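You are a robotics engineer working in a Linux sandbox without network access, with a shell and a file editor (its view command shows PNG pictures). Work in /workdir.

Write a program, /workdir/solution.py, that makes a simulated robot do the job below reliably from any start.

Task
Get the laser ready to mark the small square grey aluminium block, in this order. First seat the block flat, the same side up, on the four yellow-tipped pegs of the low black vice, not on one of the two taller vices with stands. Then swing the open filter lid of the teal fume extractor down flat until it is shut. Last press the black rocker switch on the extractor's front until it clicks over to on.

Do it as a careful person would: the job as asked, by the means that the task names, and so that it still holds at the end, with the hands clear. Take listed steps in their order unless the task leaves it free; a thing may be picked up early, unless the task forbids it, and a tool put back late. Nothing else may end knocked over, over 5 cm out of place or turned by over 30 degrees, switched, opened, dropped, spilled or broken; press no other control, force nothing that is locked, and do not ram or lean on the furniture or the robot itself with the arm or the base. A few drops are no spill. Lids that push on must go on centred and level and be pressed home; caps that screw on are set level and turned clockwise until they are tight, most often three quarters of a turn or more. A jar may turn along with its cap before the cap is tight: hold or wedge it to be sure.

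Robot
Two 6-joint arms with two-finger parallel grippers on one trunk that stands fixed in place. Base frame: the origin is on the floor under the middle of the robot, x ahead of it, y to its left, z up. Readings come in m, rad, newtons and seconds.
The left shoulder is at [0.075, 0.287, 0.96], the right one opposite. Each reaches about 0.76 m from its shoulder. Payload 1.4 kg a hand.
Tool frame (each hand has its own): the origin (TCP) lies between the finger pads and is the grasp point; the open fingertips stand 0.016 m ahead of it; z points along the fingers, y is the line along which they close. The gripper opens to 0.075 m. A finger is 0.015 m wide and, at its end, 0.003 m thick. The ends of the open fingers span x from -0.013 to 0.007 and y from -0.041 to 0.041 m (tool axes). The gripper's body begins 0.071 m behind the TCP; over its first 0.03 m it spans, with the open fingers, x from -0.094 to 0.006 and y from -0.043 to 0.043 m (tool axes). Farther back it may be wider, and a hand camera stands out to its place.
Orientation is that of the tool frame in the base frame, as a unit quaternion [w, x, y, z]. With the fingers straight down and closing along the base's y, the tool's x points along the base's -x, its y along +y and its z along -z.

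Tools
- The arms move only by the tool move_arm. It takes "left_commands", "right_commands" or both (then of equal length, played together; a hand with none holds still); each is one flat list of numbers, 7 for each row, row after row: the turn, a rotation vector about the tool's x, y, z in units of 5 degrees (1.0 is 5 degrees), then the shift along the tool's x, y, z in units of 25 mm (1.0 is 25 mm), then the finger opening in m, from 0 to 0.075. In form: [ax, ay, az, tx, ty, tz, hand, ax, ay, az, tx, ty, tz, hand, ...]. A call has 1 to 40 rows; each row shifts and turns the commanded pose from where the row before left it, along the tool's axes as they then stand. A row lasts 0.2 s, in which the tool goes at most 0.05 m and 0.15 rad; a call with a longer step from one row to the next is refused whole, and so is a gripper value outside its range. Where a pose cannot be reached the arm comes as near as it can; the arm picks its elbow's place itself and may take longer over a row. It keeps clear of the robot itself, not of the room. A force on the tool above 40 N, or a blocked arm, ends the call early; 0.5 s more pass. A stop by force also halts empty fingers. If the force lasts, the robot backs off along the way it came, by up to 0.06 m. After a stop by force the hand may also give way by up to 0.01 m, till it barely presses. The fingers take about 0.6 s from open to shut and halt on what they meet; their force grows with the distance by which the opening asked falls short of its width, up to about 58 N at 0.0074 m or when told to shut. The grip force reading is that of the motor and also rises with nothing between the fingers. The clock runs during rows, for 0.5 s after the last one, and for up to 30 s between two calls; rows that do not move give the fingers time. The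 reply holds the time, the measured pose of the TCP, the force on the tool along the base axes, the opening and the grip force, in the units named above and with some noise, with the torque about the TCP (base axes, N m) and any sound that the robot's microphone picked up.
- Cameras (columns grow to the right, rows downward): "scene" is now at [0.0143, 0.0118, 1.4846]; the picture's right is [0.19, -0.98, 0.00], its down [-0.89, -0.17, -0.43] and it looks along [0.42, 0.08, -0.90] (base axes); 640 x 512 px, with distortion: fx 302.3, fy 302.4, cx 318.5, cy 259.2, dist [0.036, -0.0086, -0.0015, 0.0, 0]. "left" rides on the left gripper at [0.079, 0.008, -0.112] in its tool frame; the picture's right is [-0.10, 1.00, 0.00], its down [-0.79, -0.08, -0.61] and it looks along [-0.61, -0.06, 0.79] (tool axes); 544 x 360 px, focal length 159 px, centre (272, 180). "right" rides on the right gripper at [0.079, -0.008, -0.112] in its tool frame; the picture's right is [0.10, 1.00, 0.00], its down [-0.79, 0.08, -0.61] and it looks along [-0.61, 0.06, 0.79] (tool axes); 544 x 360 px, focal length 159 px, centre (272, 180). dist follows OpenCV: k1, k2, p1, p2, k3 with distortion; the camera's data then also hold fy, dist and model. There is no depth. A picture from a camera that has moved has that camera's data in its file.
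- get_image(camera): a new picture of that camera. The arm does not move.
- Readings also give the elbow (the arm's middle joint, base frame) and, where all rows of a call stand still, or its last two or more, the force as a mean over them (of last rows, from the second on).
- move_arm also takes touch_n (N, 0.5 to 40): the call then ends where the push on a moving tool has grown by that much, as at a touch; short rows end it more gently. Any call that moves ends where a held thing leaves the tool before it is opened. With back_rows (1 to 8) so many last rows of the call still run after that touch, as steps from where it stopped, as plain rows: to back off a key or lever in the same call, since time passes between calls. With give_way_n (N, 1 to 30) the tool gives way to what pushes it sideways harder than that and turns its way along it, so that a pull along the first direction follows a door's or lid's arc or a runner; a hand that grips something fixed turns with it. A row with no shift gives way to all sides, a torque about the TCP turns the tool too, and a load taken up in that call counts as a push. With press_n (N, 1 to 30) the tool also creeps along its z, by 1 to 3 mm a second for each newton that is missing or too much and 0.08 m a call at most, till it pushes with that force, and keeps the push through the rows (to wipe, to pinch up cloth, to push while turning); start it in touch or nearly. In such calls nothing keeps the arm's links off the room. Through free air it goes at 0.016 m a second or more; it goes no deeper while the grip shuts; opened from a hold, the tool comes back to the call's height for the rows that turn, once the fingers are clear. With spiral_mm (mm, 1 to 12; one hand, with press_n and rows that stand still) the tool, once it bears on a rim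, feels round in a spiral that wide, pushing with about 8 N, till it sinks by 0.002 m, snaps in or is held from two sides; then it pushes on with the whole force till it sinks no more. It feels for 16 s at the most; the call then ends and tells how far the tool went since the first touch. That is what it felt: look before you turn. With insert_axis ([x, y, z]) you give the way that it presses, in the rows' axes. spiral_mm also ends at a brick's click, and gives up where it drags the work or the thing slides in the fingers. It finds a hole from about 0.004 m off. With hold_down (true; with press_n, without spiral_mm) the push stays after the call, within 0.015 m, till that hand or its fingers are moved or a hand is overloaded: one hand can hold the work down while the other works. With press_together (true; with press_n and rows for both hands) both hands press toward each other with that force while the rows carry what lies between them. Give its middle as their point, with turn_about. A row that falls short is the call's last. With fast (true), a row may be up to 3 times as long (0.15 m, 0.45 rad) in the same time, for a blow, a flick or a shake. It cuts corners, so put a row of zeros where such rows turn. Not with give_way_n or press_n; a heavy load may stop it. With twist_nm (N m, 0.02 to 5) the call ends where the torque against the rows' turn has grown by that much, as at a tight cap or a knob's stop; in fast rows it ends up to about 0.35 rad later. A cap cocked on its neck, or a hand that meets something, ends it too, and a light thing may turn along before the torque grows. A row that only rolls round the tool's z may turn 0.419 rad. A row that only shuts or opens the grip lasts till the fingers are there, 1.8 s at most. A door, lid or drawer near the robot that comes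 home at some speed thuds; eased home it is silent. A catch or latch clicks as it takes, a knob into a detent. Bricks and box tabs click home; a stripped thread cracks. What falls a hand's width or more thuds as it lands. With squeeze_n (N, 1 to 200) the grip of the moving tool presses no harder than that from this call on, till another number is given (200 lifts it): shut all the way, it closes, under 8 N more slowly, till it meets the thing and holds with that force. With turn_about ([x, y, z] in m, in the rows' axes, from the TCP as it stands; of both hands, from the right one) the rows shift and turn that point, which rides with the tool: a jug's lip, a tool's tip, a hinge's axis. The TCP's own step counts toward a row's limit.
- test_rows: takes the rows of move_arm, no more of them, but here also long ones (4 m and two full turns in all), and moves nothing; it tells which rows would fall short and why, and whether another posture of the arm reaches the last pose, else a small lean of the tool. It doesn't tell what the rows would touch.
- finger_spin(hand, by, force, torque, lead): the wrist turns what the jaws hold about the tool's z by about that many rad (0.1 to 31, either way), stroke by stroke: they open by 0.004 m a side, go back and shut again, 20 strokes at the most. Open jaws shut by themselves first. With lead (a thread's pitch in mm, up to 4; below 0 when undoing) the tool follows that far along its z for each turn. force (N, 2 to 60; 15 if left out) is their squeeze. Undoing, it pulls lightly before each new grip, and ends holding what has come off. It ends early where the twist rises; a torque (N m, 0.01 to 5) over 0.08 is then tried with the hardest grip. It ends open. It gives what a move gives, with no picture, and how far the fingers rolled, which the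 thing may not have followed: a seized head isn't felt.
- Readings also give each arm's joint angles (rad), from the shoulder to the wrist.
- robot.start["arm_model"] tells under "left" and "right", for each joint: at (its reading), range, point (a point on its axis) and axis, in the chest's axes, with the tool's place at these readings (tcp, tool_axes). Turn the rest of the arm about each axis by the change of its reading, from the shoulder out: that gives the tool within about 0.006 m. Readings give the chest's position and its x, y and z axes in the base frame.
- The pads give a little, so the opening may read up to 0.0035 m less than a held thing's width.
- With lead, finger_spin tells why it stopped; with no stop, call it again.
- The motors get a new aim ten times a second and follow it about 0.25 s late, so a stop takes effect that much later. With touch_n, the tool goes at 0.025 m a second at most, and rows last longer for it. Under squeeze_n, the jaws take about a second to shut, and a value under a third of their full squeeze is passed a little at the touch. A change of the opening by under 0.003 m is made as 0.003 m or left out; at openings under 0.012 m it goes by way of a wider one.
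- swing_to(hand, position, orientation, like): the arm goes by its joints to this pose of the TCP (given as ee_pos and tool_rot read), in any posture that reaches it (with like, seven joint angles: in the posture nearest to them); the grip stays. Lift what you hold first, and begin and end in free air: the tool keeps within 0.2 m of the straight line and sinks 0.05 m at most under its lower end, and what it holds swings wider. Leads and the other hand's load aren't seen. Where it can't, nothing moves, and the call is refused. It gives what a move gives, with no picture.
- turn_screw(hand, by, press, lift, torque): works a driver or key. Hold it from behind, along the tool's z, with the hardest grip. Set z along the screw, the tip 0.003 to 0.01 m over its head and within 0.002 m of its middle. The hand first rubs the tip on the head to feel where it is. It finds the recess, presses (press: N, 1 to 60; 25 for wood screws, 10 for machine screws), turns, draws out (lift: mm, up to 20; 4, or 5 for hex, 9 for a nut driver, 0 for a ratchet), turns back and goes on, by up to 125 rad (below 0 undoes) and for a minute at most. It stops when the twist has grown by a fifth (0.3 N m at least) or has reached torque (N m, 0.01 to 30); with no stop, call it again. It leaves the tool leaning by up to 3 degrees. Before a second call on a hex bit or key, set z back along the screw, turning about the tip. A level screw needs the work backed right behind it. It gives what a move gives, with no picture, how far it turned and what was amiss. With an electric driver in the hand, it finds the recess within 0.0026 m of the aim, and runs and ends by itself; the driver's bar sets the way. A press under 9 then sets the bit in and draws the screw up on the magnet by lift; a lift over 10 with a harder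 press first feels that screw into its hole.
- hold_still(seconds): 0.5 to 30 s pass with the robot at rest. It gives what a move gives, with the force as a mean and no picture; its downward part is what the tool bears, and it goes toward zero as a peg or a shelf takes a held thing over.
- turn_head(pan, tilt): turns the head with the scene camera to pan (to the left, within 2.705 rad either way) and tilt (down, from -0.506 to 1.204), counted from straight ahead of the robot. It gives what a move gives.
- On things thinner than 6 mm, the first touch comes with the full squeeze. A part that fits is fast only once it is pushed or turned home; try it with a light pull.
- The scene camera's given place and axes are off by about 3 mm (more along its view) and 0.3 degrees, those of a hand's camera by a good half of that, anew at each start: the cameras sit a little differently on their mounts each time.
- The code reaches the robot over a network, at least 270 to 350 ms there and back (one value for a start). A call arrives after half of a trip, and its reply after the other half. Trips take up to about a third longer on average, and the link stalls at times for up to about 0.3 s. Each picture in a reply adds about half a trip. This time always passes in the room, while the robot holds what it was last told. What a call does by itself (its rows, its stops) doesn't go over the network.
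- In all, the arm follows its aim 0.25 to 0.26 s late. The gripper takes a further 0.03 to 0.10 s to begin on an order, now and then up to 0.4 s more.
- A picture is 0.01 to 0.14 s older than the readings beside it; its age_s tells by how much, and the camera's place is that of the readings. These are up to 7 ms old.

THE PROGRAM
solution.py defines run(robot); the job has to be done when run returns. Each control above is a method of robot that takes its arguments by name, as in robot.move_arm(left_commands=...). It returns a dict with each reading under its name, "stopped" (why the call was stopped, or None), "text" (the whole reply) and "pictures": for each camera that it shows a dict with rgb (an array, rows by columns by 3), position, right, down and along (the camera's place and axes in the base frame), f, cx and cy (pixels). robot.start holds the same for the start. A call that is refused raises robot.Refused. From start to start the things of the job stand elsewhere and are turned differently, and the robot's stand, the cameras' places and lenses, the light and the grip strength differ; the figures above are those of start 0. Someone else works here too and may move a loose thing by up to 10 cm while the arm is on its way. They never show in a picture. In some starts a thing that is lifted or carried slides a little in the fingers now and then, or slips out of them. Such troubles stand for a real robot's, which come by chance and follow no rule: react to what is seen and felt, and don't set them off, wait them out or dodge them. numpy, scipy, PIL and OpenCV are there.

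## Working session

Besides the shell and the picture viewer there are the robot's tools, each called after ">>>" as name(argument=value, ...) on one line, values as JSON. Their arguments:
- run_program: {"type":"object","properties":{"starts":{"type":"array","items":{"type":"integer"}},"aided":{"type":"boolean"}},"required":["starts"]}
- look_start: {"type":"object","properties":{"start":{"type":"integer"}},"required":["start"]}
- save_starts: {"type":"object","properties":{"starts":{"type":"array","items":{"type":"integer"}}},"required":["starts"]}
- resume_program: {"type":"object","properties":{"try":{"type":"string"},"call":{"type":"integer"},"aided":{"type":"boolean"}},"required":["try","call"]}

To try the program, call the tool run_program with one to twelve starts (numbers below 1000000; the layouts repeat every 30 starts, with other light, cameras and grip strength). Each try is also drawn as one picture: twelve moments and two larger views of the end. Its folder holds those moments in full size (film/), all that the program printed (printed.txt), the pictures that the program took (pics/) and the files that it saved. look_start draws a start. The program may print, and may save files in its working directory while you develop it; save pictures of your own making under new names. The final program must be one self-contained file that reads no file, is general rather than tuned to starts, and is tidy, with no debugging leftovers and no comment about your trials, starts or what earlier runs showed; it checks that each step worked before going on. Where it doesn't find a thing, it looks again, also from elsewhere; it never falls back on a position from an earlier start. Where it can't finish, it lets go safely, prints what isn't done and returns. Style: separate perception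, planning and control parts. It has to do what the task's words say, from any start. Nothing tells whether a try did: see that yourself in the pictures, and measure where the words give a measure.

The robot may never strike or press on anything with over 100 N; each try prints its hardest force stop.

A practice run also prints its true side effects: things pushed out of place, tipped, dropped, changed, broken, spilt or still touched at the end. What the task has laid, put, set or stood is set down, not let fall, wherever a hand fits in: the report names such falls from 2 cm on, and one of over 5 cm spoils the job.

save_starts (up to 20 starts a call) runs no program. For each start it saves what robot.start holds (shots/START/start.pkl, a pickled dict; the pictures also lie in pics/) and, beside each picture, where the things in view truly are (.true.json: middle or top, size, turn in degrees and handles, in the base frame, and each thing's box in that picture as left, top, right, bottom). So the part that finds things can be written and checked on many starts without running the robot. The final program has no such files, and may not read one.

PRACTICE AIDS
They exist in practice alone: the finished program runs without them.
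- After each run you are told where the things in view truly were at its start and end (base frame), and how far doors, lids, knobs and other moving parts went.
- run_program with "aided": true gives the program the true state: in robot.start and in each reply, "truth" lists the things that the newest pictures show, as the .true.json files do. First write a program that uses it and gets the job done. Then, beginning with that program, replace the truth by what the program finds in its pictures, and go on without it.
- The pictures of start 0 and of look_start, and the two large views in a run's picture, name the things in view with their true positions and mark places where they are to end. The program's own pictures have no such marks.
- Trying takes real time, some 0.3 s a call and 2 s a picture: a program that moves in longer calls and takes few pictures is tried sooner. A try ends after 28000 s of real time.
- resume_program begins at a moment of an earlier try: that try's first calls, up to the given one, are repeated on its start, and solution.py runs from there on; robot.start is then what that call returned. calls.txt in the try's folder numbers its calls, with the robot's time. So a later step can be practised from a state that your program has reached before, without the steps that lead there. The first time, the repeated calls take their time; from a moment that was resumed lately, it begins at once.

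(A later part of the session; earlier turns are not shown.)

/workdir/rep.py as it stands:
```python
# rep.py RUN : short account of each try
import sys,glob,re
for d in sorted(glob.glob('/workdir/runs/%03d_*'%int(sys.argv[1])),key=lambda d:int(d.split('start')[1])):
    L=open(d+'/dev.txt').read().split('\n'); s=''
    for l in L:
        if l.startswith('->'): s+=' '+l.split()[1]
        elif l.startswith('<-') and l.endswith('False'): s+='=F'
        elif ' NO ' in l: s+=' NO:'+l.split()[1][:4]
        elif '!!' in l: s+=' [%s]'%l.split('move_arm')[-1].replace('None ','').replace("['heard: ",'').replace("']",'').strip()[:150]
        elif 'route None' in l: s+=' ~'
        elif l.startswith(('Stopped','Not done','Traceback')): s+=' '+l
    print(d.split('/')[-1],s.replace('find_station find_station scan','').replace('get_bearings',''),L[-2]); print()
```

```bash
cd /workdir; python rep.py 18; sed -n '/-> seat_block/,$p' runs/018_start14/dev.txt | cut -c1-150 | grep -v "route 1" | head -120
```

```text
018_start0   seat_block find_block scan pick_up close_in put_down lower_block find_block NO:alum NO:alum shut_lid swing_lid swing_lid [click] switch_on ~ press_rocker [click] check_block let_go END cpu 24.2

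018_start14   seat_block find_block scan pick_up close_in NO:alum=F=F find_block pick_up close_in NO:alum=F=F find_block pick_up close_in NO:alum=F=F find_block pick_up close_in NO:alum=F=F find_block pick_up close_in put_down [stopped in row 5 (left hand): the held thing left the tool; the commanded pose is now the measured one ['stopped in row 5 (left hand): the held thing ] Stopped: the left arm met something on its way. Not done: seat the block on the pegs; shut the filter lid; switch the extractor on; check that the block is still seated. let_go END cpu 18.6

018_start24   seat_block find_block scan pick_up close_in NO:alum=F=F find_block pick_up close_in NO:alum=F=F find_block pick_up close_in put_down lower_block find_block NO:alum NO:alum shut_lid swing_lid swing_lid [click] switch_on ~ press_rocker [click] check_block let_go END cpu 29.1

018_start28   NO:fume NO:fume NO:fume NO:fume seat_block find_block scan pick_up close_in NO:alum=F=F find_block pick_up close_in NO:alum NO:alum=F=F find_block pick_up close_in NO:alum=F=F find_block pick_up close_in NO:alum=F=F find_block pick_up close_in NO:alum NO:alum=F=F find_block pick_up close_in NO:alum=F=F find_block pick_up close_in NO:alum=F=F find_block pick_up close_in NO:alum NO:alum=F=F Stopped: the block could not be seated. Not done: seat the block on the pegs; shut the filter lid; switch the extractor on; check that the block is still seated. let_go ~ END cpu 42.0

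-> seat_block cpu 3.6
-> find_block cpu 3.6
-> scan cpu 3.6
  10 PIC scene oriented True sup [0.9 0.9] len [274.  15.] corr [ 0.3 -0.1 -0.9] [ 0.2  0.  -0. ]
       ok  aluminium block q 0.60 sup 0.67 len 17 at [650.1 -48.5 760. ] yaw -22.7 tilt 0.0 | off [-2.9  1.5] yaw 8.3 next [0.4  0.35]
     grip cost 15.2 pitch 54 op 57 slope 72
     grip cost 16.7 pitch 54 op 57 slope 71
  11 l rows 24 tool [579.8  22.1 866.9] lag [-1.3  2.5  1.7] [-0.2  0.2 -0.5] F [-0.5, 1.3, 0.6] w 74.9/0N
  12 PIC hand oriented True sup [0.78 0.79] len [162.  17.] corr [ 0.3  6.3 -9.1] [ 2.5  1.3 -1.3]
       ok  aluminium block q 0.74 sup 0.80 len 39 at [653.1 -49.6 760. ] yaw -29.1 tilt 0.0 | off [0.1 0.4] yaw 1.9 
<- find_block left
-> pick_up cpu 5.7
     grip cost 17.0 pitch 54 op 58 slope 72
     route 2 room [39.1 11.1]
  13 l rows 7 tool [596.4 -13.1 787.1] lag [-2.1  2.4  3.5] [0.3 0.1 0.1] F [-5.0, 3.1, 2.2] w 58.0/0N
-> close_in cpu 6.4
  14 PIC hand oriented True sup [0.55 0.  ] len [90.  0.] corr [ 0.8 -0.2 -0.3] [-0.1  0.1  0.2]
       ok  aluminium block q 0.72 sup 0.83 len 41 at [652.9 -49.5 760.1] yaw -30.7 tilt 0.0 | off [-0.1  0.5] yaw 0.3 
  23 l crept 9 calls to [616.4 -27.3 776.2] miss [ 2.  -0.3  3. ] [-0.4 -0.6 -0. ] F [-11.4, 6.5, 3.8]
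  24 PIC hand oriented False sup [0.33 0.  ] len [96.  0.] corr [0. 0. 0.] [0. 0. 0.]
       NO  aluminium block q 0.48 sup 0.76 len 47 at [653.1 -48.6 760.1] yaw -31.5 tilt 0.0 | off [0.1 1.4] yaw -0.5 
<- close_in False
  25 l rows 4 tool [595.7 -16.1 774.2] lag [-2.1 -0.4 -9.5] [0.5 0.8 0.1] F [4.0, -1.8, -2.5] w 58.0/0N
<- pick_up False
-> find_block cpu 6.7
     grip cost 16.8 pitch 54 op 56 slope 71
     grip cost 1860.3 pitch 48 op 56 slope 11
     route 2 room [10.3 37.7]
  26 l rows 8 tool [582.3  17.8 858.3] lag [-1.6 -1.6 -7.3] [ 0.3  1.  -0.4] F [5.1, -2.2, -0.7] w 58.0/0N
  27 PIC hand oriented True sup [0.62 0.84] len [151.  19.] corr [-3.3 -1.2 -0.9] [ 0.2 -0.2 -0.3]
       ok  aluminium block q 0.66 sup 0.76 len 41 at [652.9 -49.1 760.1] yaw -30.6 tilt 0.0 | off [-0.1  0.9] yaw 0.4 
<- find_block left
-> pick_up cpu 8.3
     grip cost 16.8 pitch 54 op 57 slope 71
     route 2 room [35.2 12.4]
  28 l rows 8 tool [599.4 -11.8 786.4] lag [1.  2.7 2.8] [ 0.1  0.1 -0.1] F [-9.7, 3.7, 2.4] w 58.0/0N
-> close_in cpu 9.2
  29 PIC hand oriented True sup [0.51 0.  ] len [85.  0.] corr [0.7 1.6 0.5] [-0.1  0.4  0.1]
       ok  aluminium block q 0.68 sup 0.81 len 42 at [652.3 -49.3 760. ] yaw -31.2 tilt 0.0 | off [-0.7  0.7] yaw -0.2 
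  36 l crept 7 calls to [615.8 -27.4 776.3] miss [-0.4 -0.6  0.1] [ 0.   0.4 -0.1] F [-6.9, 3.5, 1.9]
  37 PIC hand oriented False sup [0.29 0.  ] len [94.  0.] corr [0. 0. 0.] [0. 0. 0.]
       ok  aluminium block q 0.55 sup 0.80 len 46 at [651.7 -49.5 760. ] yaw -31.6 tilt 0.0 | off [-1.3  0.5] yaw -0.6 
  43 l crept 6 calls to [632.  -40.  769.2] miss [ 0.1 -0.2  0.4] [ 0.3 -0.1  0.1] F [-10.1, 4.9, 3.5]
  44 PIC hand oriented False sup [0.44 0.  ] len [82.  0.] corr [0. 0. 0.] [0. 0. 0.]
       NO  aluminium block q 0.33 sup 0.81 len 34 at [652.2 -49.7 760.1] yaw -31.6 tilt 0.0 | off [-0.8  0.3] yaw -0.6 
<- close_in False
  45 l rows 6 tool [595.1 -14.8 775.6] lag [-3.7 -1.  -8.7] [0.7 1.2 0.4] F [6.0, -4.5, -2.5] w 58.0/0N
<- pick_up False
-> find_block cpu 9.7
     grip cost 15.7 pitch 54 op 57 slope 72
     grip cost 1705.9 pitch 49 op 61 slope 11
     route 2 room [11.7 38.5]
  46 l rows 8 tool [581.9  18.5 856.7] lag [-0.6 -1.1 -8. ] [-0.3  0.7  0.4] F [1.4, -0.8, -1.5] w 58.0/0N
  47 PIC hand oriented True sup [0.63 0.8 ] len [150.  19.] corr [-1.8 -2.2 -0.5] [ 0.  -0.3 -0.2]
       ok  aluminium block q 0.65 sup 0.74 len 41 at [652.9 -49.1 760.1] yaw -31.3 tilt 0.0 | off [-0.1  0.9] yaw -0.3 
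<- find_block left
-> pick_up cpu 11.4
     grip cost 16.7 pitch 54 op 56 slope 72
     route 2 room [35.2 12.4]
  48 l rows 7 tool [597.9 -13.7 787.1] lag [-0.8  1.2  3.4] [ 0.2 -0.1  0.1] F [-2.3, 2.2, 1.9] w 58.0/0N
-> close_in cpu 12.2
  49 PIC hand oriented True sup [0.5 0. ] len [83.  0.] corr [1.2 2.  0.1] [0.  0.2 0.2]
       ok  aluminium block q 0.65 sup 0.77 len 41 at [652.3 -49.7 760.1] yaw -31.7 tilt 0.0 | off [-0.7  0.3] yaw -0.7 
  56 l crept 7 calls to [615.8 -27.8 776.2] miss [-0.2  0.1  0.8] [0.1 0.  0. ] F [-6.6, 3.8, 2.0]
  57 PIC hand oriented False sup [0.33 0.  ] len [93.  0.] corr [0. 0. 0.] [0. 0. 0.]
       ok  aluminium block q 0.56 sup 0.72 len 40 at [652.2 -49.4 760.1] yaw -31.7 tilt 0.0 | off [-0.8  0.6] yaw -0.7 
  63 l crept 6 calls to [632.4 -40.  769.3] miss [-1.1  0.7 -1.2] [-0. -0. -0.] F [-7.5, 5.4, 2.0]
  64 PIC hand oriented False sup [0.33 0.  ] len [76.  0.] corr [0. 0. 0.] [0. 0. 0.]
       NO  aluminium block q 0.36 sup 0.82 len 34 at [652.3 -50.2 760.1] yaw -31.5 tilt 0.0 | off [-0.7 -0.2] yaw -0.5 
<- close_in False
  65 l rows 6 tool [595.3 -15.6 772.2] lag [ -2.6  -0.9 -10.8] [ 0.4  1.1 -0. ] F [4.8, -3.6, -2.1] w 58.0/0N
<- pick_up False
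-> find_block cpu 12.7
     grip cost 16.0 pitch 54 op 56 slope 72
     grip cost 1724.3 pitch 48 op 54 slope 11
     route 2 room [ 8.2 38.2]
  66 l rows 8 tool [579.9  20.  854.7] lag [ -3.1   0.2 -10.4] [ 0.2  1.5 -0.6] F [6.8, -3.1, 0.6] w 58.0/0N
  67 PIC hand oriented True sup [0.68 0.78] len [155.  18.] corr [-1.5 -1.6 -0.1] [ 0.1 -0.2 -0.3]
       ok  aluminium block q 0.68 sup 0.76 len 40 at [652.9 -49.1 760.1] yaw -31.4 tilt 0.0 | off [-0.1  0.9] yaw -0.4 
<- find_block left
-> pick_up cpu 14.1
     grip cost 16.6 pitch 54 op 56 slope 72
     route 2 room [35.3 12.3]
  68 l rows 9 tool [599.1 -12.4 785.5] lag [-0.2  1.6  1.4] [ 0.2  0.4 -0.3] F [-4.3, 3.6, 2.3] w 58.0/0N
-> close_in cpu 14.8
  69 PIC hand oriented True sup [0.5 0. ] len [83.  0.] corr [ 0.8  1.6 -0.1] [-0.1  0.3  0.2]
       ok  aluminium block q 0.64 sup 0.77 len 41 at [652.5 -49.3 760.1] yaw -32.0 tilt 0.0 | off [-0.5  0.7] yaw -1.0 
  78 l crept 9 calls to [616.1 -27.1 776.3] miss [-0.  -2.   0.3] [ 0.1 -0.   0.2] F [6.8, -2.6, -0.6]
  79 PIC hand oriented False sup [0.27 0.  ] len [91.  0.] corr [0. 0. 0.] [0. 0. 0.]
       ok  aluminium block q 0.59 sup 0.87 len 45 at [651.8 -49.7 760.1] yaw -32.1 tilt 0.1 | off [-1.2  0.3] yaw -1.1 
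  85 l crept 6 calls to [632.1 -40.1 769.3] miss [-1.5  0.1 -1.2] [-0.1  0.   0.2] F [-7.7, 4.7, 1.9]
  86 PIC hand oriented False sup [0.33 0.  ] len [74.  0.] corr [0. 0. 0.] [0. 0. 0.]
       NO  aluminium block q 0.29 sup 0.81 len 33 at [652.4 -50.  760.1] yaw -32.0 tilt 0.0 | off [-0.6  0. ] yaw -1.0 
<- close_in False
  87 l rows 6 tool [595.1 -15.  773.8] lag [ -3.6  -0.9 -10. ] [0.3 1.3 0.2] F [5.3, -3.9, -2.4] w 58.0/0N
<- pick_up False
-> find_block cpu 15.2
     grip cost 15.7 pitch 54 op 56 slope 72
     grip cost 1770.1 pitch 48 op 55 slope 11
     route 2 room [ 9.9 38.3]
  88 l rows 8 tool [580.   15.5 857.1] lag [-2.6 -3.3 -8.1] [ 0.5  1.2 -0.5] F [4.5, -2.3, -1.1] w 58.0/0N
  89 PIC hand oriented True sup [0.65 0.87] len [152.  19.] corr [-2.1 -1.7 -0.2] [ 0.1 -0.3 -0.4]
       ok  aluminium block q 0.67 sup 0.75 len 41 at [652.7 -49.  760.2] yaw -31.7 tilt 0.1 | off [-0.3  1. ] yaw -0.7 
<- find_block left
-> pick_up cpu 16.9
     grip cost 16.3 pitch 54 op 60 slope 72
     route 2 room [35.8 13.7]
  90 l rows 8 tool [594.6 -13.2 785.6] lag [-2.8  3.2  1.9] [0.4 0.5 0.3] F [-4.2, 3.0, 1.0] w 60.8/0N
-> close_in cpu 17.6
  91 PIC hand oriented True sup [0.53 0.  ] len [82.  0.] corr [ 1.5  2.  -0.2] [-0.1  0.2  0.3]
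       ok  aluminium block q 0.68 sup 0.80 len 40 at [652.2 -49.4 760.1] yaw -31.4 tilt 0.1 | off [-0.8  0.6] yaw -0.4 
  98 l crept 7 calls to [615.1 -28.5 776.3] miss [0.9 0.1 0.2] [-0.1 -0.2  0.2] F [-5.9, 4.7, 1.1]
  99 PIC hand oriented False sup [0.39 0.  ] len [86.  0.] corr [0. 0. 0.] [0. 0. 0.]
       ok  aluminium block q 0.68 sup 0.88 len 40 at [652.1 -49.4 760.1] yaw -31.4 tilt 0.1 | off [-0.9  0.6] yaw -0.4 
 105 l crept 6 calls to [632.3 -40.3 769.3] miss [-0.2 -1.   0.6] [ 0. -0. -0.] F [-11.2, 6.7, 4.1]
 106 PIC hand oriented False sup [0.31 0.  ] len [74.  0.] corr [0. 0. 0.] [0. 0. 0.]
       ok  aluminium block q 0.59 sup 0.91 len 46 at [652.5 -49.8 760.1] yaw -31.3 tilt 0.1 | off [-0.5  0.2] yaw -0.3 
<- close_in True
 107 l rows 3 tool [632.9 -39.9 770.7] lag [1.  0.1 7.4] [-0.1 -0.5  0.3] F [-2.8, 0.2, 1.0] w 39.6/59N
 108 l rows 6 tool [594.9 -16.1 773.4] lag [ -2.7  -0.7 -10.4] [ 0.   1.3 -0.3] F [8.2, -4.6, -4.3] w 39.6/59N
```

```bash
cd /workdir && wc -l src/* && cat src/24_scene.py src/22_fit.py
```

```text
  122 src/00_head.py
  123 src/10_shapes.py
  109 src/12_looks.py
   84 src/15_kin.py
  113 src/20_view.py
  117 src/22_fit.py
  209 src/24_scene.py
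  217 src/30_plan.py
  157 src/40_control.py
  113 src/45_crew.py
  150 src/50_block.py
  100 src/60_lid.py
   48 src/70_switch.py
   36 src/90_run.py
 1698 total


# =============================================================================
# Perception: finding the things and keeping track of them
# =============================================================================

# height: of a kind's origin over what it stands on. step, yaws: how it is searched for.
Kind = namedtuple('Kind', 'name edges solids height step yaws least_length least_quality')
STATION = Kind('laser station', STATION_EDGES, FURNITURE, 0, 0.035, np.radians(spread(75, 5)), 90, 0.6)
BLOCK = Kind('aluminium block', BLOCK_EDGES, [Box('block', np.eye(4), BLOCK_HALF)],
             BLOCK_HALF[2], 0.006, np.radians(np.arange(0, 90, 18)), 15, 0.5)
VICE = Kind('low vice', VICE_EDGES, VICE_SOLIDS, VICE_HEIGHT, 0.008,
            np.radians(np.arange(-90, 90, 22.5)), 20, 0.6)
EXTRACTOR = Kind('fume extractor', EXTRACTOR_EDGES, EXTRACTOR_SOLIDS, 0, 0.015,
                 np.radians(spread(60, 10)), 20, 0.65)
WORK_AREA = ((-0.16, 0.16), (-0.6, 0.6))
GOOD_SUPPORT = 0.4
GOOD_QUALITY = 0.5
REACHES = (5, 4, 3, 2, 2)


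class Scene:
    """What is known of the room: a placement for each kind of thing found so far."""

    def __init__(self):
        self.things = {}
        self.lid_angle = LID_WIDE_OPEN

    def knows(self, kind):
        return kind.name in self.things

    def placement(self, kind):
        return self.things[kind.name][1]

    def frame(self, kind):
        return self.placement(kind).frame

    def note(self, kind, placement):
        self.things[kind.name] = (kind, placement)

    def forget(self, kind):
        self.things.pop(kind.name, None)

    def solids(self, without=()):
        boxes = [box.placed(placement.frame)
                 for kind, placement in self.things.values() for box in kind.solids]
        if self.knows(EXTRACTOR):
            boxes.append(LID_SOLID.placed(lid_frame(self.frame(EXTRACTOR), self.lid_angle)))
        return [box for box in boxes if box.name not in without]

    def spots(self, kind):
        """Rows of x, y, z and yaw: everywhere that a thing of this kind might stand."""
        if kind is STATION:
            ahead, aside, yaw = grid(np.arange(0.3, 0.85, kind.step), spread(0.55, kind.step),
                                     kind.yaws).T
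            return np.c_[ahead * np.cos(yaw) - aside * np.sin(yaw),
                         ahead * np.sin(yaw) + aside * np.cos(yaw), 0 * yaw + DESK_HEIGHT, yaw]
        station = self.frame(STATION)
        floor = grid(*(np.arange(*limits, kind.step) for limits in WORK_AREA))
        own = [box.name for box in kind.solids]
        points = np.vstack([place(station, np.c_[floor, np.full(len(floor), height)])
                            for height in (0, PLATE_TOP, TILE_TOP)])
        boxes = self.solids(without=own)
        feet = points[:, None] + grid((-0.012, 0.012), (-0.012, 0.012), (-0.002,))
        points = points[(distances(boxes, feet).min(-1).max(-1) < 0)
                        & (distances(boxes, points + (0, 0, 0.012)).min(-1) > 0.008)]
        yaws = np.tile(kind.yaws + yaw_of(station), len(points))
        return np.c_[np.repeat(points + (0, 0, kind.height), len(kind.yaws), 0), yaws]


def surface_likeness(view, kind, frames):
    return view.metal_likeness(BLOCK_TOP, frames) if kind is BLOCK else np.ones(len(frames))


def quality_of(view, kind, frame, match, least_length):
    """Between 0 and 1: how well the picture bears out the last thing of a match."""
    quality = match.supports[-1]
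    if kind is BLOCK:
        sides = (BLOCK_SIDES @ match.hits[-1] + 0.4) / (BLOCK_SIDES @ match.weights[-1] + 0.5)
        quality = np.sqrt(quality * sides.min() * surface_likeness(view, kind, frame[None])[0])
    return quality * min(1, match.lengths[-1] / least_length)


def search(view, eye, kind, spots):
    """The likeliest poses of a thing among the given spots, best first."""
    edges = thinned(kind.edges, max(1, len(kind.edges.points) // (300 if kind is STATION else 50)))
    to_camera = inverse(eye)
    frames = to_camera @ upright(*spots.T)
    size = np.ptp(kind.edges.points, axis=0)[:2].mean()
    width = np.clip(0.6 * kind.step * view.focal[0] / np.median(frames[:, 2, 3].clip(0.1)), 2, 9)
    widths = np.round(np.geomspace(width, 1.5, 5), 1)
    wanted = 0.1 * len(edges.points)

    def score(rows, width):
        frames = to_camera @ upright(*rows.T)
        return view.agreement(edges, frames, width, wanted) + surface_likeness(view, kind, frames)

    scatter = np.diag([1, 1, 0, min(2 / size, 1.2 * np.diff(kind.yaws)[0] / kind.step)]) * kind.step / 2
    summits, _ = climb(score, spots, scatter, widths, keep=60)
    distinct = []
    for summit in summits:
        if all(np.linalg.norm(summit[:3] - other[:3]) > kind.step or abs(summit[3] - other[3]) > 0.7
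               for other in distinct):
            distinct.append(summit)
    return upright(*vec(*distinct[:5]).T)


class Survey:
    """The reading of one picture: first where its camera is, then where things are."""

    def __init__(self, scene, view, camera, carried=()):
        self.scene, self.view, self.camera, self.carried = scene, view, camera, list(carried)
        self.errors, self.covariance = np.zeros(len(camera.covariance)), camera.covariance
        self.landmarks = [self._target(kind, placement) for kind, placement in scene.things.values()
                          if kind in (STATION, EXTRACTOR)]
        self.oriented = bool(self.landmarks) and self._orient()

    @property
    def eye(self):
        return self.camera.posed(self.errors)

    def _target(self, kind, placement):
        others = self.scene.solids(without=[box.name for box in kind.solids] + ['lid'])
        own = [box.placed(placement.frame) for box in kind.solids]
        return placement, in_sight(kind.edges, placement.frame, origin(self.eye), own, others + self.carried)

    def _orient(self):
        edges = thinned(joined(*(moved_edges(placement.frame, edges)
                                 for placement, edges in self.landmarks)), 3)
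        root = np.linalg.cholesky(self.camera.covariance)

        def score(errors, width):
            return self.view.agreement(edges, inverse(self.camera.posed(errors)), width, 20)

        summits, _ = climb(score, 1.2 * DRAWS[:, :len(root)] @ root.T, 0.4 * root, (8, 5, 3, 2), 8)
        guesses = [summits[0]] + [np.zeros(6)] * len(self.landmarks)
        match = match_outlines(self.view, self.camera, self.landmarks, guesses, REACHES)
        if np.dot(match.supports, match.lengths) < GOOD_SUPPORT * (sum(match.lengths) + 20):
            self.landmarks = []
            return False
        self.errors, self.covariance = match.errors[0], match.covariances[0]
        return True

    def _fit(self, kind, placement, least_length):
        """How well the picture bears a roughly placed thing out, and the match."""
        targets = [target for target in self.landmarks if target[0] is not placement]
        targets.append(self._target(kind, placement))
        guesses = [self.errors] + [np.zeros(6)] * len(targets)
        match = match_outlines(self.view, self.camera, targets, guesses, REACHES)
        seen = inverse(self.camera.posed(match.errors[0])) @ placement.posed(match.errors[-1])
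        return quality_of(self.view, kind, seen, match, least_length), match

    def confirm(self, kind, placements, least_length, least_quality):
        """Note the best of these rough placements of a thing, if it is good enough."""
        (quality, match), placement = max(((self._fit(kind, placement, least_length), placement)
                                           for placement in placements), key=lambda fit: fit[0][0])
        if quality < least_quality:
            return False
        placement.accept(match.errors[-1], match.covariances[-1])
        self.errors, self.covariance = match.errors[0], match.covariances[0]
        self.scene.note(kind, placement)
        return True

    def track(self, kind):
        """Look for a thing where it was last seen."""
        placement = self.scene.placement(kind)
        placement.loosen(doubt(0.001, 0.0001, 0.05, 1))
        return self.confirm(kind, [placement], 0.4 * kind.least_length, GOOD_QUALITY)

    def find(self, kind):
        """Look for a thing everywhere."""
        frames = search(self.view, self.eye, kind, self.scene.spots(kind))
        placements = [Placement(frame, doubt(kind.step, 0.0003, 0.05, 4)) for frame in frames]
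        found = self.confirm(kind, placements, kind.least_length, kind.least_quality)
        if found:
            self.scene.placement(kind).loosen(doubt(0.003, 0, 0, 2))
        return found

    def lid_angle(self):
        """How far the extractor's lid stands open, to about five degrees; None if it doesn't show."""
        angles = np.radians(np.arange(0, 91))
        frames = inverse(self.eye) @ lid_frame(self.scene.frame(EXTRACTOR), angles)
        scores = np.mean([self.view.agreement(LID_EDGES, frames, width, 5) for width in (1.5, 3)], 0)
        return angles[scores.argmax()] if scores.max() > 0.3 else None

    def held_block(self, load):
        """The block's pose in the tool's axes, as it may have slid since it was last known
        there. It stays as given if the picture doesn't show it."""
        camera = Placement(self.camera.mount, doubt(1e-5, 1e-5, 0.001, 0.001))
        block = Placement(load, (0.003, 0.0015, 0.003, *np.radians([1.5, 5, 1.5])))
        root = np.sqrt(block.covariance)

        def seen(errors):
            return inverse(camera.frame) @ block.posed(errors)

        def score(errors, width):
            return (self.view.agreement(BLOCK_EDGES, seen(errors), width, 5)
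                    + 0.5 * surface_likeness(self.view, BLOCK, seen(errors))
                    - 0.01 * np.sum((errors / root.diagonal()) ** 2, 1))

        summits, _ = climb(score, 1.8 * DRAWS[:, :6] @ root, 0.4 * root, (4, 3, 2, 1.5))
        match = match_outlines(self.view, camera, [(block, BLOCK_EDGES)],
                               [np.zeros(6), summits[0]], (4, 3, 2, 2))
        quality = quality_of(self.view, BLOCK, seen(match.errors[-1]), match, BLOCK.least_length)
        return block.posed(match.errors[-1]) if quality > GOOD_QUALITY else load

    def close(self):
        """Keep what the picture has taught about its camera."""
        self.camera.accept(self.errors, self.covariance)


class Placement:
    """Where something rigid is believed to be. Its six errors are a shift along the base
    axes and a turn about its own origin."""

    def __init__(self, frame, sigmas):
        self.frame = frame
        self.covariance = np.diag(np.square(sigmas))

    def posed(self, errors):
        unturned = pose(-origin(self.frame)) @ self.frame
        return pose(origin(self.frame) + errors[..., :3], errors[..., 3:]) @ unturned

    def accept(self, errors, covariance):
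        self.frame, self.covariance = self.posed(errors), covariance

    def loosen(self, sigmas):
        self.covariance = self.covariance + np.diag(np.square(sigmas))


class HandCamera:
    """Where a hand's camera is believed to be. What the pictures teach goes into the
    errors of the arm's kinematics."""

    def __init__(self, kinematics, joints):
        self.kinematics, self.joints, self.mount = kinematics, joints, np.eye(4)
        levers = kinematics.levers(joints, origin(kinematics.tool(joints)))
        turns = np.radians([0.7, 0.7, 0.7, 2.8, 1.3, 2.2])[:, None] * np.hstack([np.eye(6), -levers])
        self.covariance = turns.T @ turns + np.diag([0] * 6 + [0.007 ** 2] * 3)

    def move_to(self, joints, mount):
        travel = min(np.abs(joints - self.joints).max(), 1)
        drift = np.r_[np.radians([0.1, 0.1, 0.1, 0.3, 0.3, 0.3]), [0.001] * 3] * (0.5 + 1.5 * travel)
        self.covariance = self.covariance + np.diag(drift ** 2)
        self.joints, self.mount = joints, mount

    def posed(self, errors):
        return self.kinematics.tool(self.joints, errors) @ self.mount

    @property
    def frame(self):
        return self.posed(np.zeros(9))

    def accept(self, errors, covariance):
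        self.kinematics.errors = self.kinematics.errors + errors
        self.covariance = covariance


def doubt(sideways, height, tilt_degrees, yaw_degrees):
    tilt, yaw = np.radians([tilt_degrees, yaw_degrees])
    return vec(sideways, sideways, height, tilt, tilt, yaw)


def in_sight(edges, frame, eye, own_boxes, other_boxes):
    """The edges of a thing; the points that a box hides from the eye count for nothing."""
    points = place(frame, edges.points)
    keep = np.ones(len(points), bool)
    boxes = own_boxes + other_boxes
    borders = (distances(boxes, points).T < 0.006) & (np.arange(len(boxes)) < len(own_boxes))[:, None]
    for box, border in zip(boxes, borders):
        start, ends = place(inverse(box.frame), eye), place(inverse(box.frame), points)
        rays = ends - start + 1e-9
        first, second = (-box.half - start) / rays, (box.half - start) / rays
        enters, leaves = np.minimum(first, second).max(1), np.maximum(first, second).min(1)
        inside = (np.minimum(leaves, 1) - enters) * np.linalg.norm(rays, axis=1)
        keep &= (enters < 0) | (inside < np.where(border, 0.05, 0.004))
    return edges._replace(runs=edges.runs * keep[:, None])


class Match(namedtuple('Match', 'errors covariances hits weights')):
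    """For each thing's edge points: how much picture they stand for, and how much of that
    confirms them."""

    @property
    def lengths(self):
        return [weight.sum() for weight in self.weights]

    @property
    def supports(self):
        return [hit.sum() / (weight.sum() + 1) for hit, weight in zip(self.hits, self.weights)]


def match_outlines(view, camera, targets, guesses, reaches):
    """Fit the camera's pose and those of the things together, within what is known of each.

    targets are pairs of a placement and its edges; guesses are the errors to start from,
    the camera's first.
    """
    unknowns = [camera] + [placement for placement, _ in targets]
    cuts = np.cumsum([len(guess) for guess in guesses])[:-1]
    errors = np.concatenate(guesses)
    prior = np.linalg.inv(block_diag(*(unknown.covariance for unknown in unknowns)))
    nudges = np.vstack([np.zeros(len(errors)), 1e-5 * np.eye(len(errors))])
    for reach in reaches:
        camera_errors, *thing_errors = np.split(errors + nudges, cuts, 1)
        to_camera = inverse(camera.posed(camera_errors))
        found = []
        for (placement, edges), own in zip(targets, thing_errors):
            frames = to_camera @ placement.posed(own)
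            steps, outward, weight, strength = view.find_steps(edges, frames[0], reach)
            pixels = view.pixels(place(frames, edges.points))
            found.append((np.sum((pixels - steps) * outward, -1), weight, strength))
        misses, weights, strengths = (np.concatenate(column, -1) for column in zip(*found))
        slopes = (misses[1:] - misses[0]) / 1e-5
        change = np.zeros(len(errors))
        for _ in range(4):
            share = weights * strengths / (1 + ((misses[0] + change @ slopes) / (reach / 3)) ** 2)
            information = (slopes * share) @ slopes.T / EDGE_NOISE ** 2 + prior
            pull = (slopes * share) @ misses[0] / EDGE_NOISE ** 2 + prior @ errors
            change = -np.linalg.solve(information, pull)
        errors = errors + change
    covariance = np.linalg.inv(information)
    return Match(np.split(errors, cuts),
                 [covariance[np.ix_(part, part)] for part in np.split(np.arange(len(errors)), cuts)],
                 [weight * strength * (np.abs(miss[0]) < 1.2) for miss, weight, strength in found],
                 [weight for _, weight, _ in found])
```

```bash
cd /workdir && cat src/50_block.py src/45_crew.py
```

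```text
# =============================================================================
# Step 1: the block
# =============================================================================

HOVER = 0.022
MOST_CRAMP = 100


def seat_of(scene):
    return scene.frame(VICE) @ pose((0, 0, BLOCK_HALF[2]))


def lies_at(block, wanted, within, degrees):
    distance, angle = gap_between(aligned(block, wanted), wanted)
    return distance < within and angle < np.radians(degrees)


def holds_block(arm):
    return abs(arm.width - 2 * BLOCK_HALF[0]) < 0.004


def plan_grip(crew, arm):
    return best_grip(crew.space(arm, 'block'), crew.scene.frame(BLOCK), seat_of(crew.scene))


def find_block(crew):
    """Get a close look at the block, wherever it now lies. Gives the arm that suits it."""
    scene = crew.scene
    for _ in range(5):
        if not scene.knows(BLOCK):
            crew.scan(BLOCK)
        expected = scene.frame(BLOCK)
        arm = min(crew.arms, key=lambda arm: plan_grip(crew, arm).cost)
        if not any(crew.close_looks(arm, BLOCK)):
            scene.forget(BLOCK)
        elif lies_at(scene.frame(BLOCK), expected, 0.015, 46):
            return arm
    raise Trouble('could not get a close look at the aluminium block')


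def close_in(crew, arm, grip):
    """Bring the open fingers round the block, by sight. False if it isn't where it was."""
    planned = crew.scene.frame(BLOCK)

    def sighted_tool():
        if crew.look(arm, BLOCK) and lies_at(crew.scene.frame(BLOCK), planned, 0.008, 10):
            return aligned(crew.scene.frame(BLOCK), planned) @ grip.tool

    for distance in (HOVER, 0):
        tool = sighted_tool()
        if tool is None:
            return False
        miss = arm.creep_to(backed_off(tool, distance, grip.slope), 0.004, 0.0015 if distance else 0.003)
    if miss > 0.005:
        # A fingertip stands on the rim of a narrow gap: feel for the gap to either side.
        for aside in (-0.003, 0.003, 0):
            arm.glide([arm.joints_for(tool @ pose((0, aside, 0)))] * 2, 0.002)
        miss = gap_between(arm.tool, tool)[0]
    return miss < 0.005 and sighted_tool() is not None


def pick_up(crew, arm):
    """True if the block is in the hand and lifted."""
    grip = plan_grip(crew, arm)
    hover = backed_off(crew.scene.frame(BLOCK) @ grip.tool, APPROACH, grip.slope)
    arm.opening = grip.opening
    if grip.cost > MOST_CRAMP or not crew.travel(arm, hover, 0.012):
        crew.scene.forget(BLOCK)
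        return False
    if close_in(crew, arm, grip):
        arm.grip(0)
        if holds_block(arm):
            arm.load = squared_up(inverse(arm.tool) @ crew.scene.frame(BLOCK))
            crew.scene.forget(BLOCK)
        else:
            arm.grip(grip.opening)
    arm.slide_to(hover)
    return arm.load is not None


def lower_block(crew, arm):
    """Lower the block from above the vice, by sight. True if it then rests on the pegs."""
    def sighted_seat(within, degrees):
        if crew.look(arm, VICE) and holds_block(arm):
            seat = aligned(seat_of(crew.scene), arm.tool @ arm.load)
            return seat if lies_at(arm.tool @ arm.load, seat, within, degrees) else None

    for height, step, within in ((0.006, 0.004, 0.002), (-0.001, 0.0025, 0.003)):
        seat = sighted_seat(0.035, 10)
        if seat is None:
            return False
        arm.creep_to(shifted(seat, (0, 0, height)) @ inverse(arm.load), step, within)
    return sighted_seat(0.004, 6) is not None


def hover_over(crew, arm, spots):
    """Carry the block to just above the roomiest of these poses for it. False if there is no way."""
    tools = (spots[:, None] @ upright(0, 0, 0, np.arange(4) * np.pi / 2)).reshape(-1, 4, 4) @ inverse(arm.load)
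    costs = cramp_on_way(crew.space(arm).opened(RELEASE_OPENING), tools, SEAT_SLOPE)
    return costs.min() < MOST_CRAMP and crew.travel(arm, shifted(tools[costs.argmin()], (0, 0, HOVER)), 0.012)


def release(crew, arm):
    crew.scene.note(BLOCK, Placement(arm.tool @ arm.load, doubt(0.002, 0.002, 2, 2)))
    arm.grip(RELEASE_OPENING)
    arm.load = None
    arm.slide_to(backed_off(arm.tool, APPROACH, SEAT_SLOPE))


def set_aside(crew, arm):
    """Set the block down on a free part of the white tile."""
    x, y = grid((-0.12, -0.08, -0.04), spread(0.07, 0.035)).T
    spots = crew.scene.frame(STATION) @ upright(x, y, TILE_TOP + BLOCK_HALF[2], 0)
    if not hover_over(crew, arm, spots[distances(crew.scene.solids(['tile', 'plate', 'desk']), origin(spots)).min(-1) > 0.04]):
        raise Trouble('there is no free place to set the block down')
    crew.look(arm)
    arm.creep_to(shifted(arm.tool, (0, 0, origin(spots)[0, 2] - origin(arm.tool @ arm.load)[2] - 0.002)))
    release(crew, arm)


def put_down(crew, arm):
    """Set the block on the pegs and let go. If that can't be done, set it aside for a new grip."""
    for attempt in range(4):
        if not holds_block(arm):
            arm.load, arm.opening = None, RELEASE_OPENING
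            return
        if attempt == 2:
            crew.scan(VICE)
        if attempt < 3 and hover_over(crew, arm, seat_of(crew.scene)[None]) and lower_block(crew, arm):
            return release(crew, arm)
    set_aside(crew, arm)


def seat_block(crew):
    for _ in range(8):
        arm = find_block(crew)
        if lies_at(crew.scene.frame(BLOCK), seat_of(crew.scene), 0.004, 8):
            return
        if pick_up(crew, arm):
            put_down(crew, arm)
    raise Trouble('the block could not be seated')


def check_block(crew):
    """See that the block hasn't left its seat meanwhile."""
    crew.rest(*crew.arms)
    if not any(survey.oriented and survey.track(BLOCK) for survey in islice(crew.head_surveys(), 3)):
        seat_block(crew)


HEAD_TILT = 0.9
HEAD_SWEEP = ((0, 0), (0.45, -0.1), (-0.45, -0.1), (0, 0.2), (1.0, 0), (-1.0, 0))
HAND_SWEEP = ((0.03, -0.3, 0.03), (-0.05, 0.25, 0.03), (-0.05, 0, 0.03))


class Crew:
    """Arms, eyes and what is known of the room, working together."""

    def __init__(self, robot):
        self.link = Link(robot)
        self.scene = Scene()
        self.arms = [Arm(self.link, hand) for hand in ('left', 'right')]
        self.eyes = Eyes(self.link, self.arms, self.scene)

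    def other(self, arm):
        return self.arms[arm is self.arms[0]]

    def space(self, arm, *without):
        station, boxes = self.scene.frame(STATION), self.scene.solids(without)
        if not (self.scene.knows(EXTRACTOR) and self.scene.knows(VICE)):
            boxes.append(UNSEEN.placed(station))
        return Space(arm.model, boxes, yaw_of(station), self.other(arm).parts(),
                     max(arm.opening, arm.width), arm.load)

    def travel(self, arm, tool, margin):
        """Go to a pose through free air. False if there is no way."""
        goal, space = arm.model.solve(tool), self.space(arm)
        route = arm.model.slack(goal) > 0 and (space.route(arm.joints, goal, margin)
                                               or space.route(arm.joints, goal, 0.4 * margin))
        if not route:
            return False
        arm.resting = False
        if not arm.follow(route):
            raise Trouble('the %s arm met something on its way' % arm.hand)
        return True

    def rest(self, *arms):
        """Draw arms back to where they neither touch nor hide anything."""
        sights = place(self.scene.frame(STATION),
                       grid((-0.15, -0.05, 0.05), np.arange(-0.42, 0.35, 0.04), (0.02,)))
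        for arm in (arm for arm in arms if not arm.resting):
            tools = resting_poses(self.space(arm), arm.joints, self.eyes.head_place, sights)
            if not any(self.travel(arm, tool, 0.03) for tool in tools[:6]):
                raise Trouble('there is no free way back for the %s arm' % arm.hand)
            arm.resting = True

    def vantages(self, arm, point, distance, count):
        """Take the hand to one view of a point after another."""
        self.rest(self.other(arm))
        tools = islice(viewpoints(self.space(arm), point, distance), count)
        return (tool for tool in tools if self.travel(arm, tool, 0.025))

    def head_surveys(self):
        """Readings of the head's picture: toward the station first, then all round."""
        pan = self.link.readings['head pan, tilt'][0]
        if self.eyes.station_pan is not None:
            pan = self.eyes.station_pan
        for more_pan, more_tilt in HEAD_SWEEP:
            yield self.eyes.from_head(pan + more_pan, HEAD_TILT + more_tilt)

    def desk_surveys(self):
        """Readings of pictures of the desk: from the head first, then from the hands."""
        self.rest(*self.arms)
        yield from islice(self.head_surveys(), 4)
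        for point in place(self.scene.frame(STATION), HAND_SWEEP):
            arm = min(self.arms, key=lambda arm: np.linalg.norm(origin(arm.model.mount) - point))
            for _ in self.vantages(arm, point, 0.22, 2):
                yield self.eyes.from_hand(arm)

    def find_station(self):
        self.scene.forget(STATION)
        if not any(survey.find(STATION) for survey in self.head_surveys()):
            raise Trouble('the laser station is nowhere to be seen')
        frame = self.scene.frame(STATION)
        self.scene.note(STATION, Placement(frame, doubt(1e-4, 1e-4, 0.01, 0.01)))
        self.eyes.station_pan = np.arctan2(frame[1, 3] - 0.1, frame[0, 3])

    def scan(self, *kinds):
        """Search the whole desk for these things."""
        for survey in self.desk_surveys():
            kinds = [kind for kind in kinds if not (survey.oriented and survey.find(kind))]
            survey.close()
            if not kinds:
                return
        raise Trouble('could not find the ' + kinds[0].name)

    def get_bearings(self):
        self.find_station()
        self.rest(*self.arms)
        self.find_station()
        self.scan(EXTRACTOR, VICE)

    def look(self, arm, *kinds):
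        """Take a picture with the hand. Gives its reading if it shows all of these things."""
        survey = self.eyes.from_hand(arm)
        found = all([survey.track(kind) or survey.oriented and survey.find(kind) for kind in kinds])
        if arm.load is not None:
            arm.load = survey.held_block(arm.load)
        survey.close()
        return survey if found else None

    def close_looks(self, arm, kind, point=(0, 0, 0)):
        """Readings that show a point of a thing, from one side after another."""
        vantages = self.vantages(arm, place(self.scene.frame(kind), point), 0.11, 3)
        return filter(None, (self.look(arm, kind) for _ in vantages))

    def sightings(self, arm, kind, point):
        """The same; but if the thing has been moved, it is searched for."""
        yield from self.close_looks(arm, kind, point)
        self.scan(kind)
        yield from self.close_looks(arm, kind, point)
```

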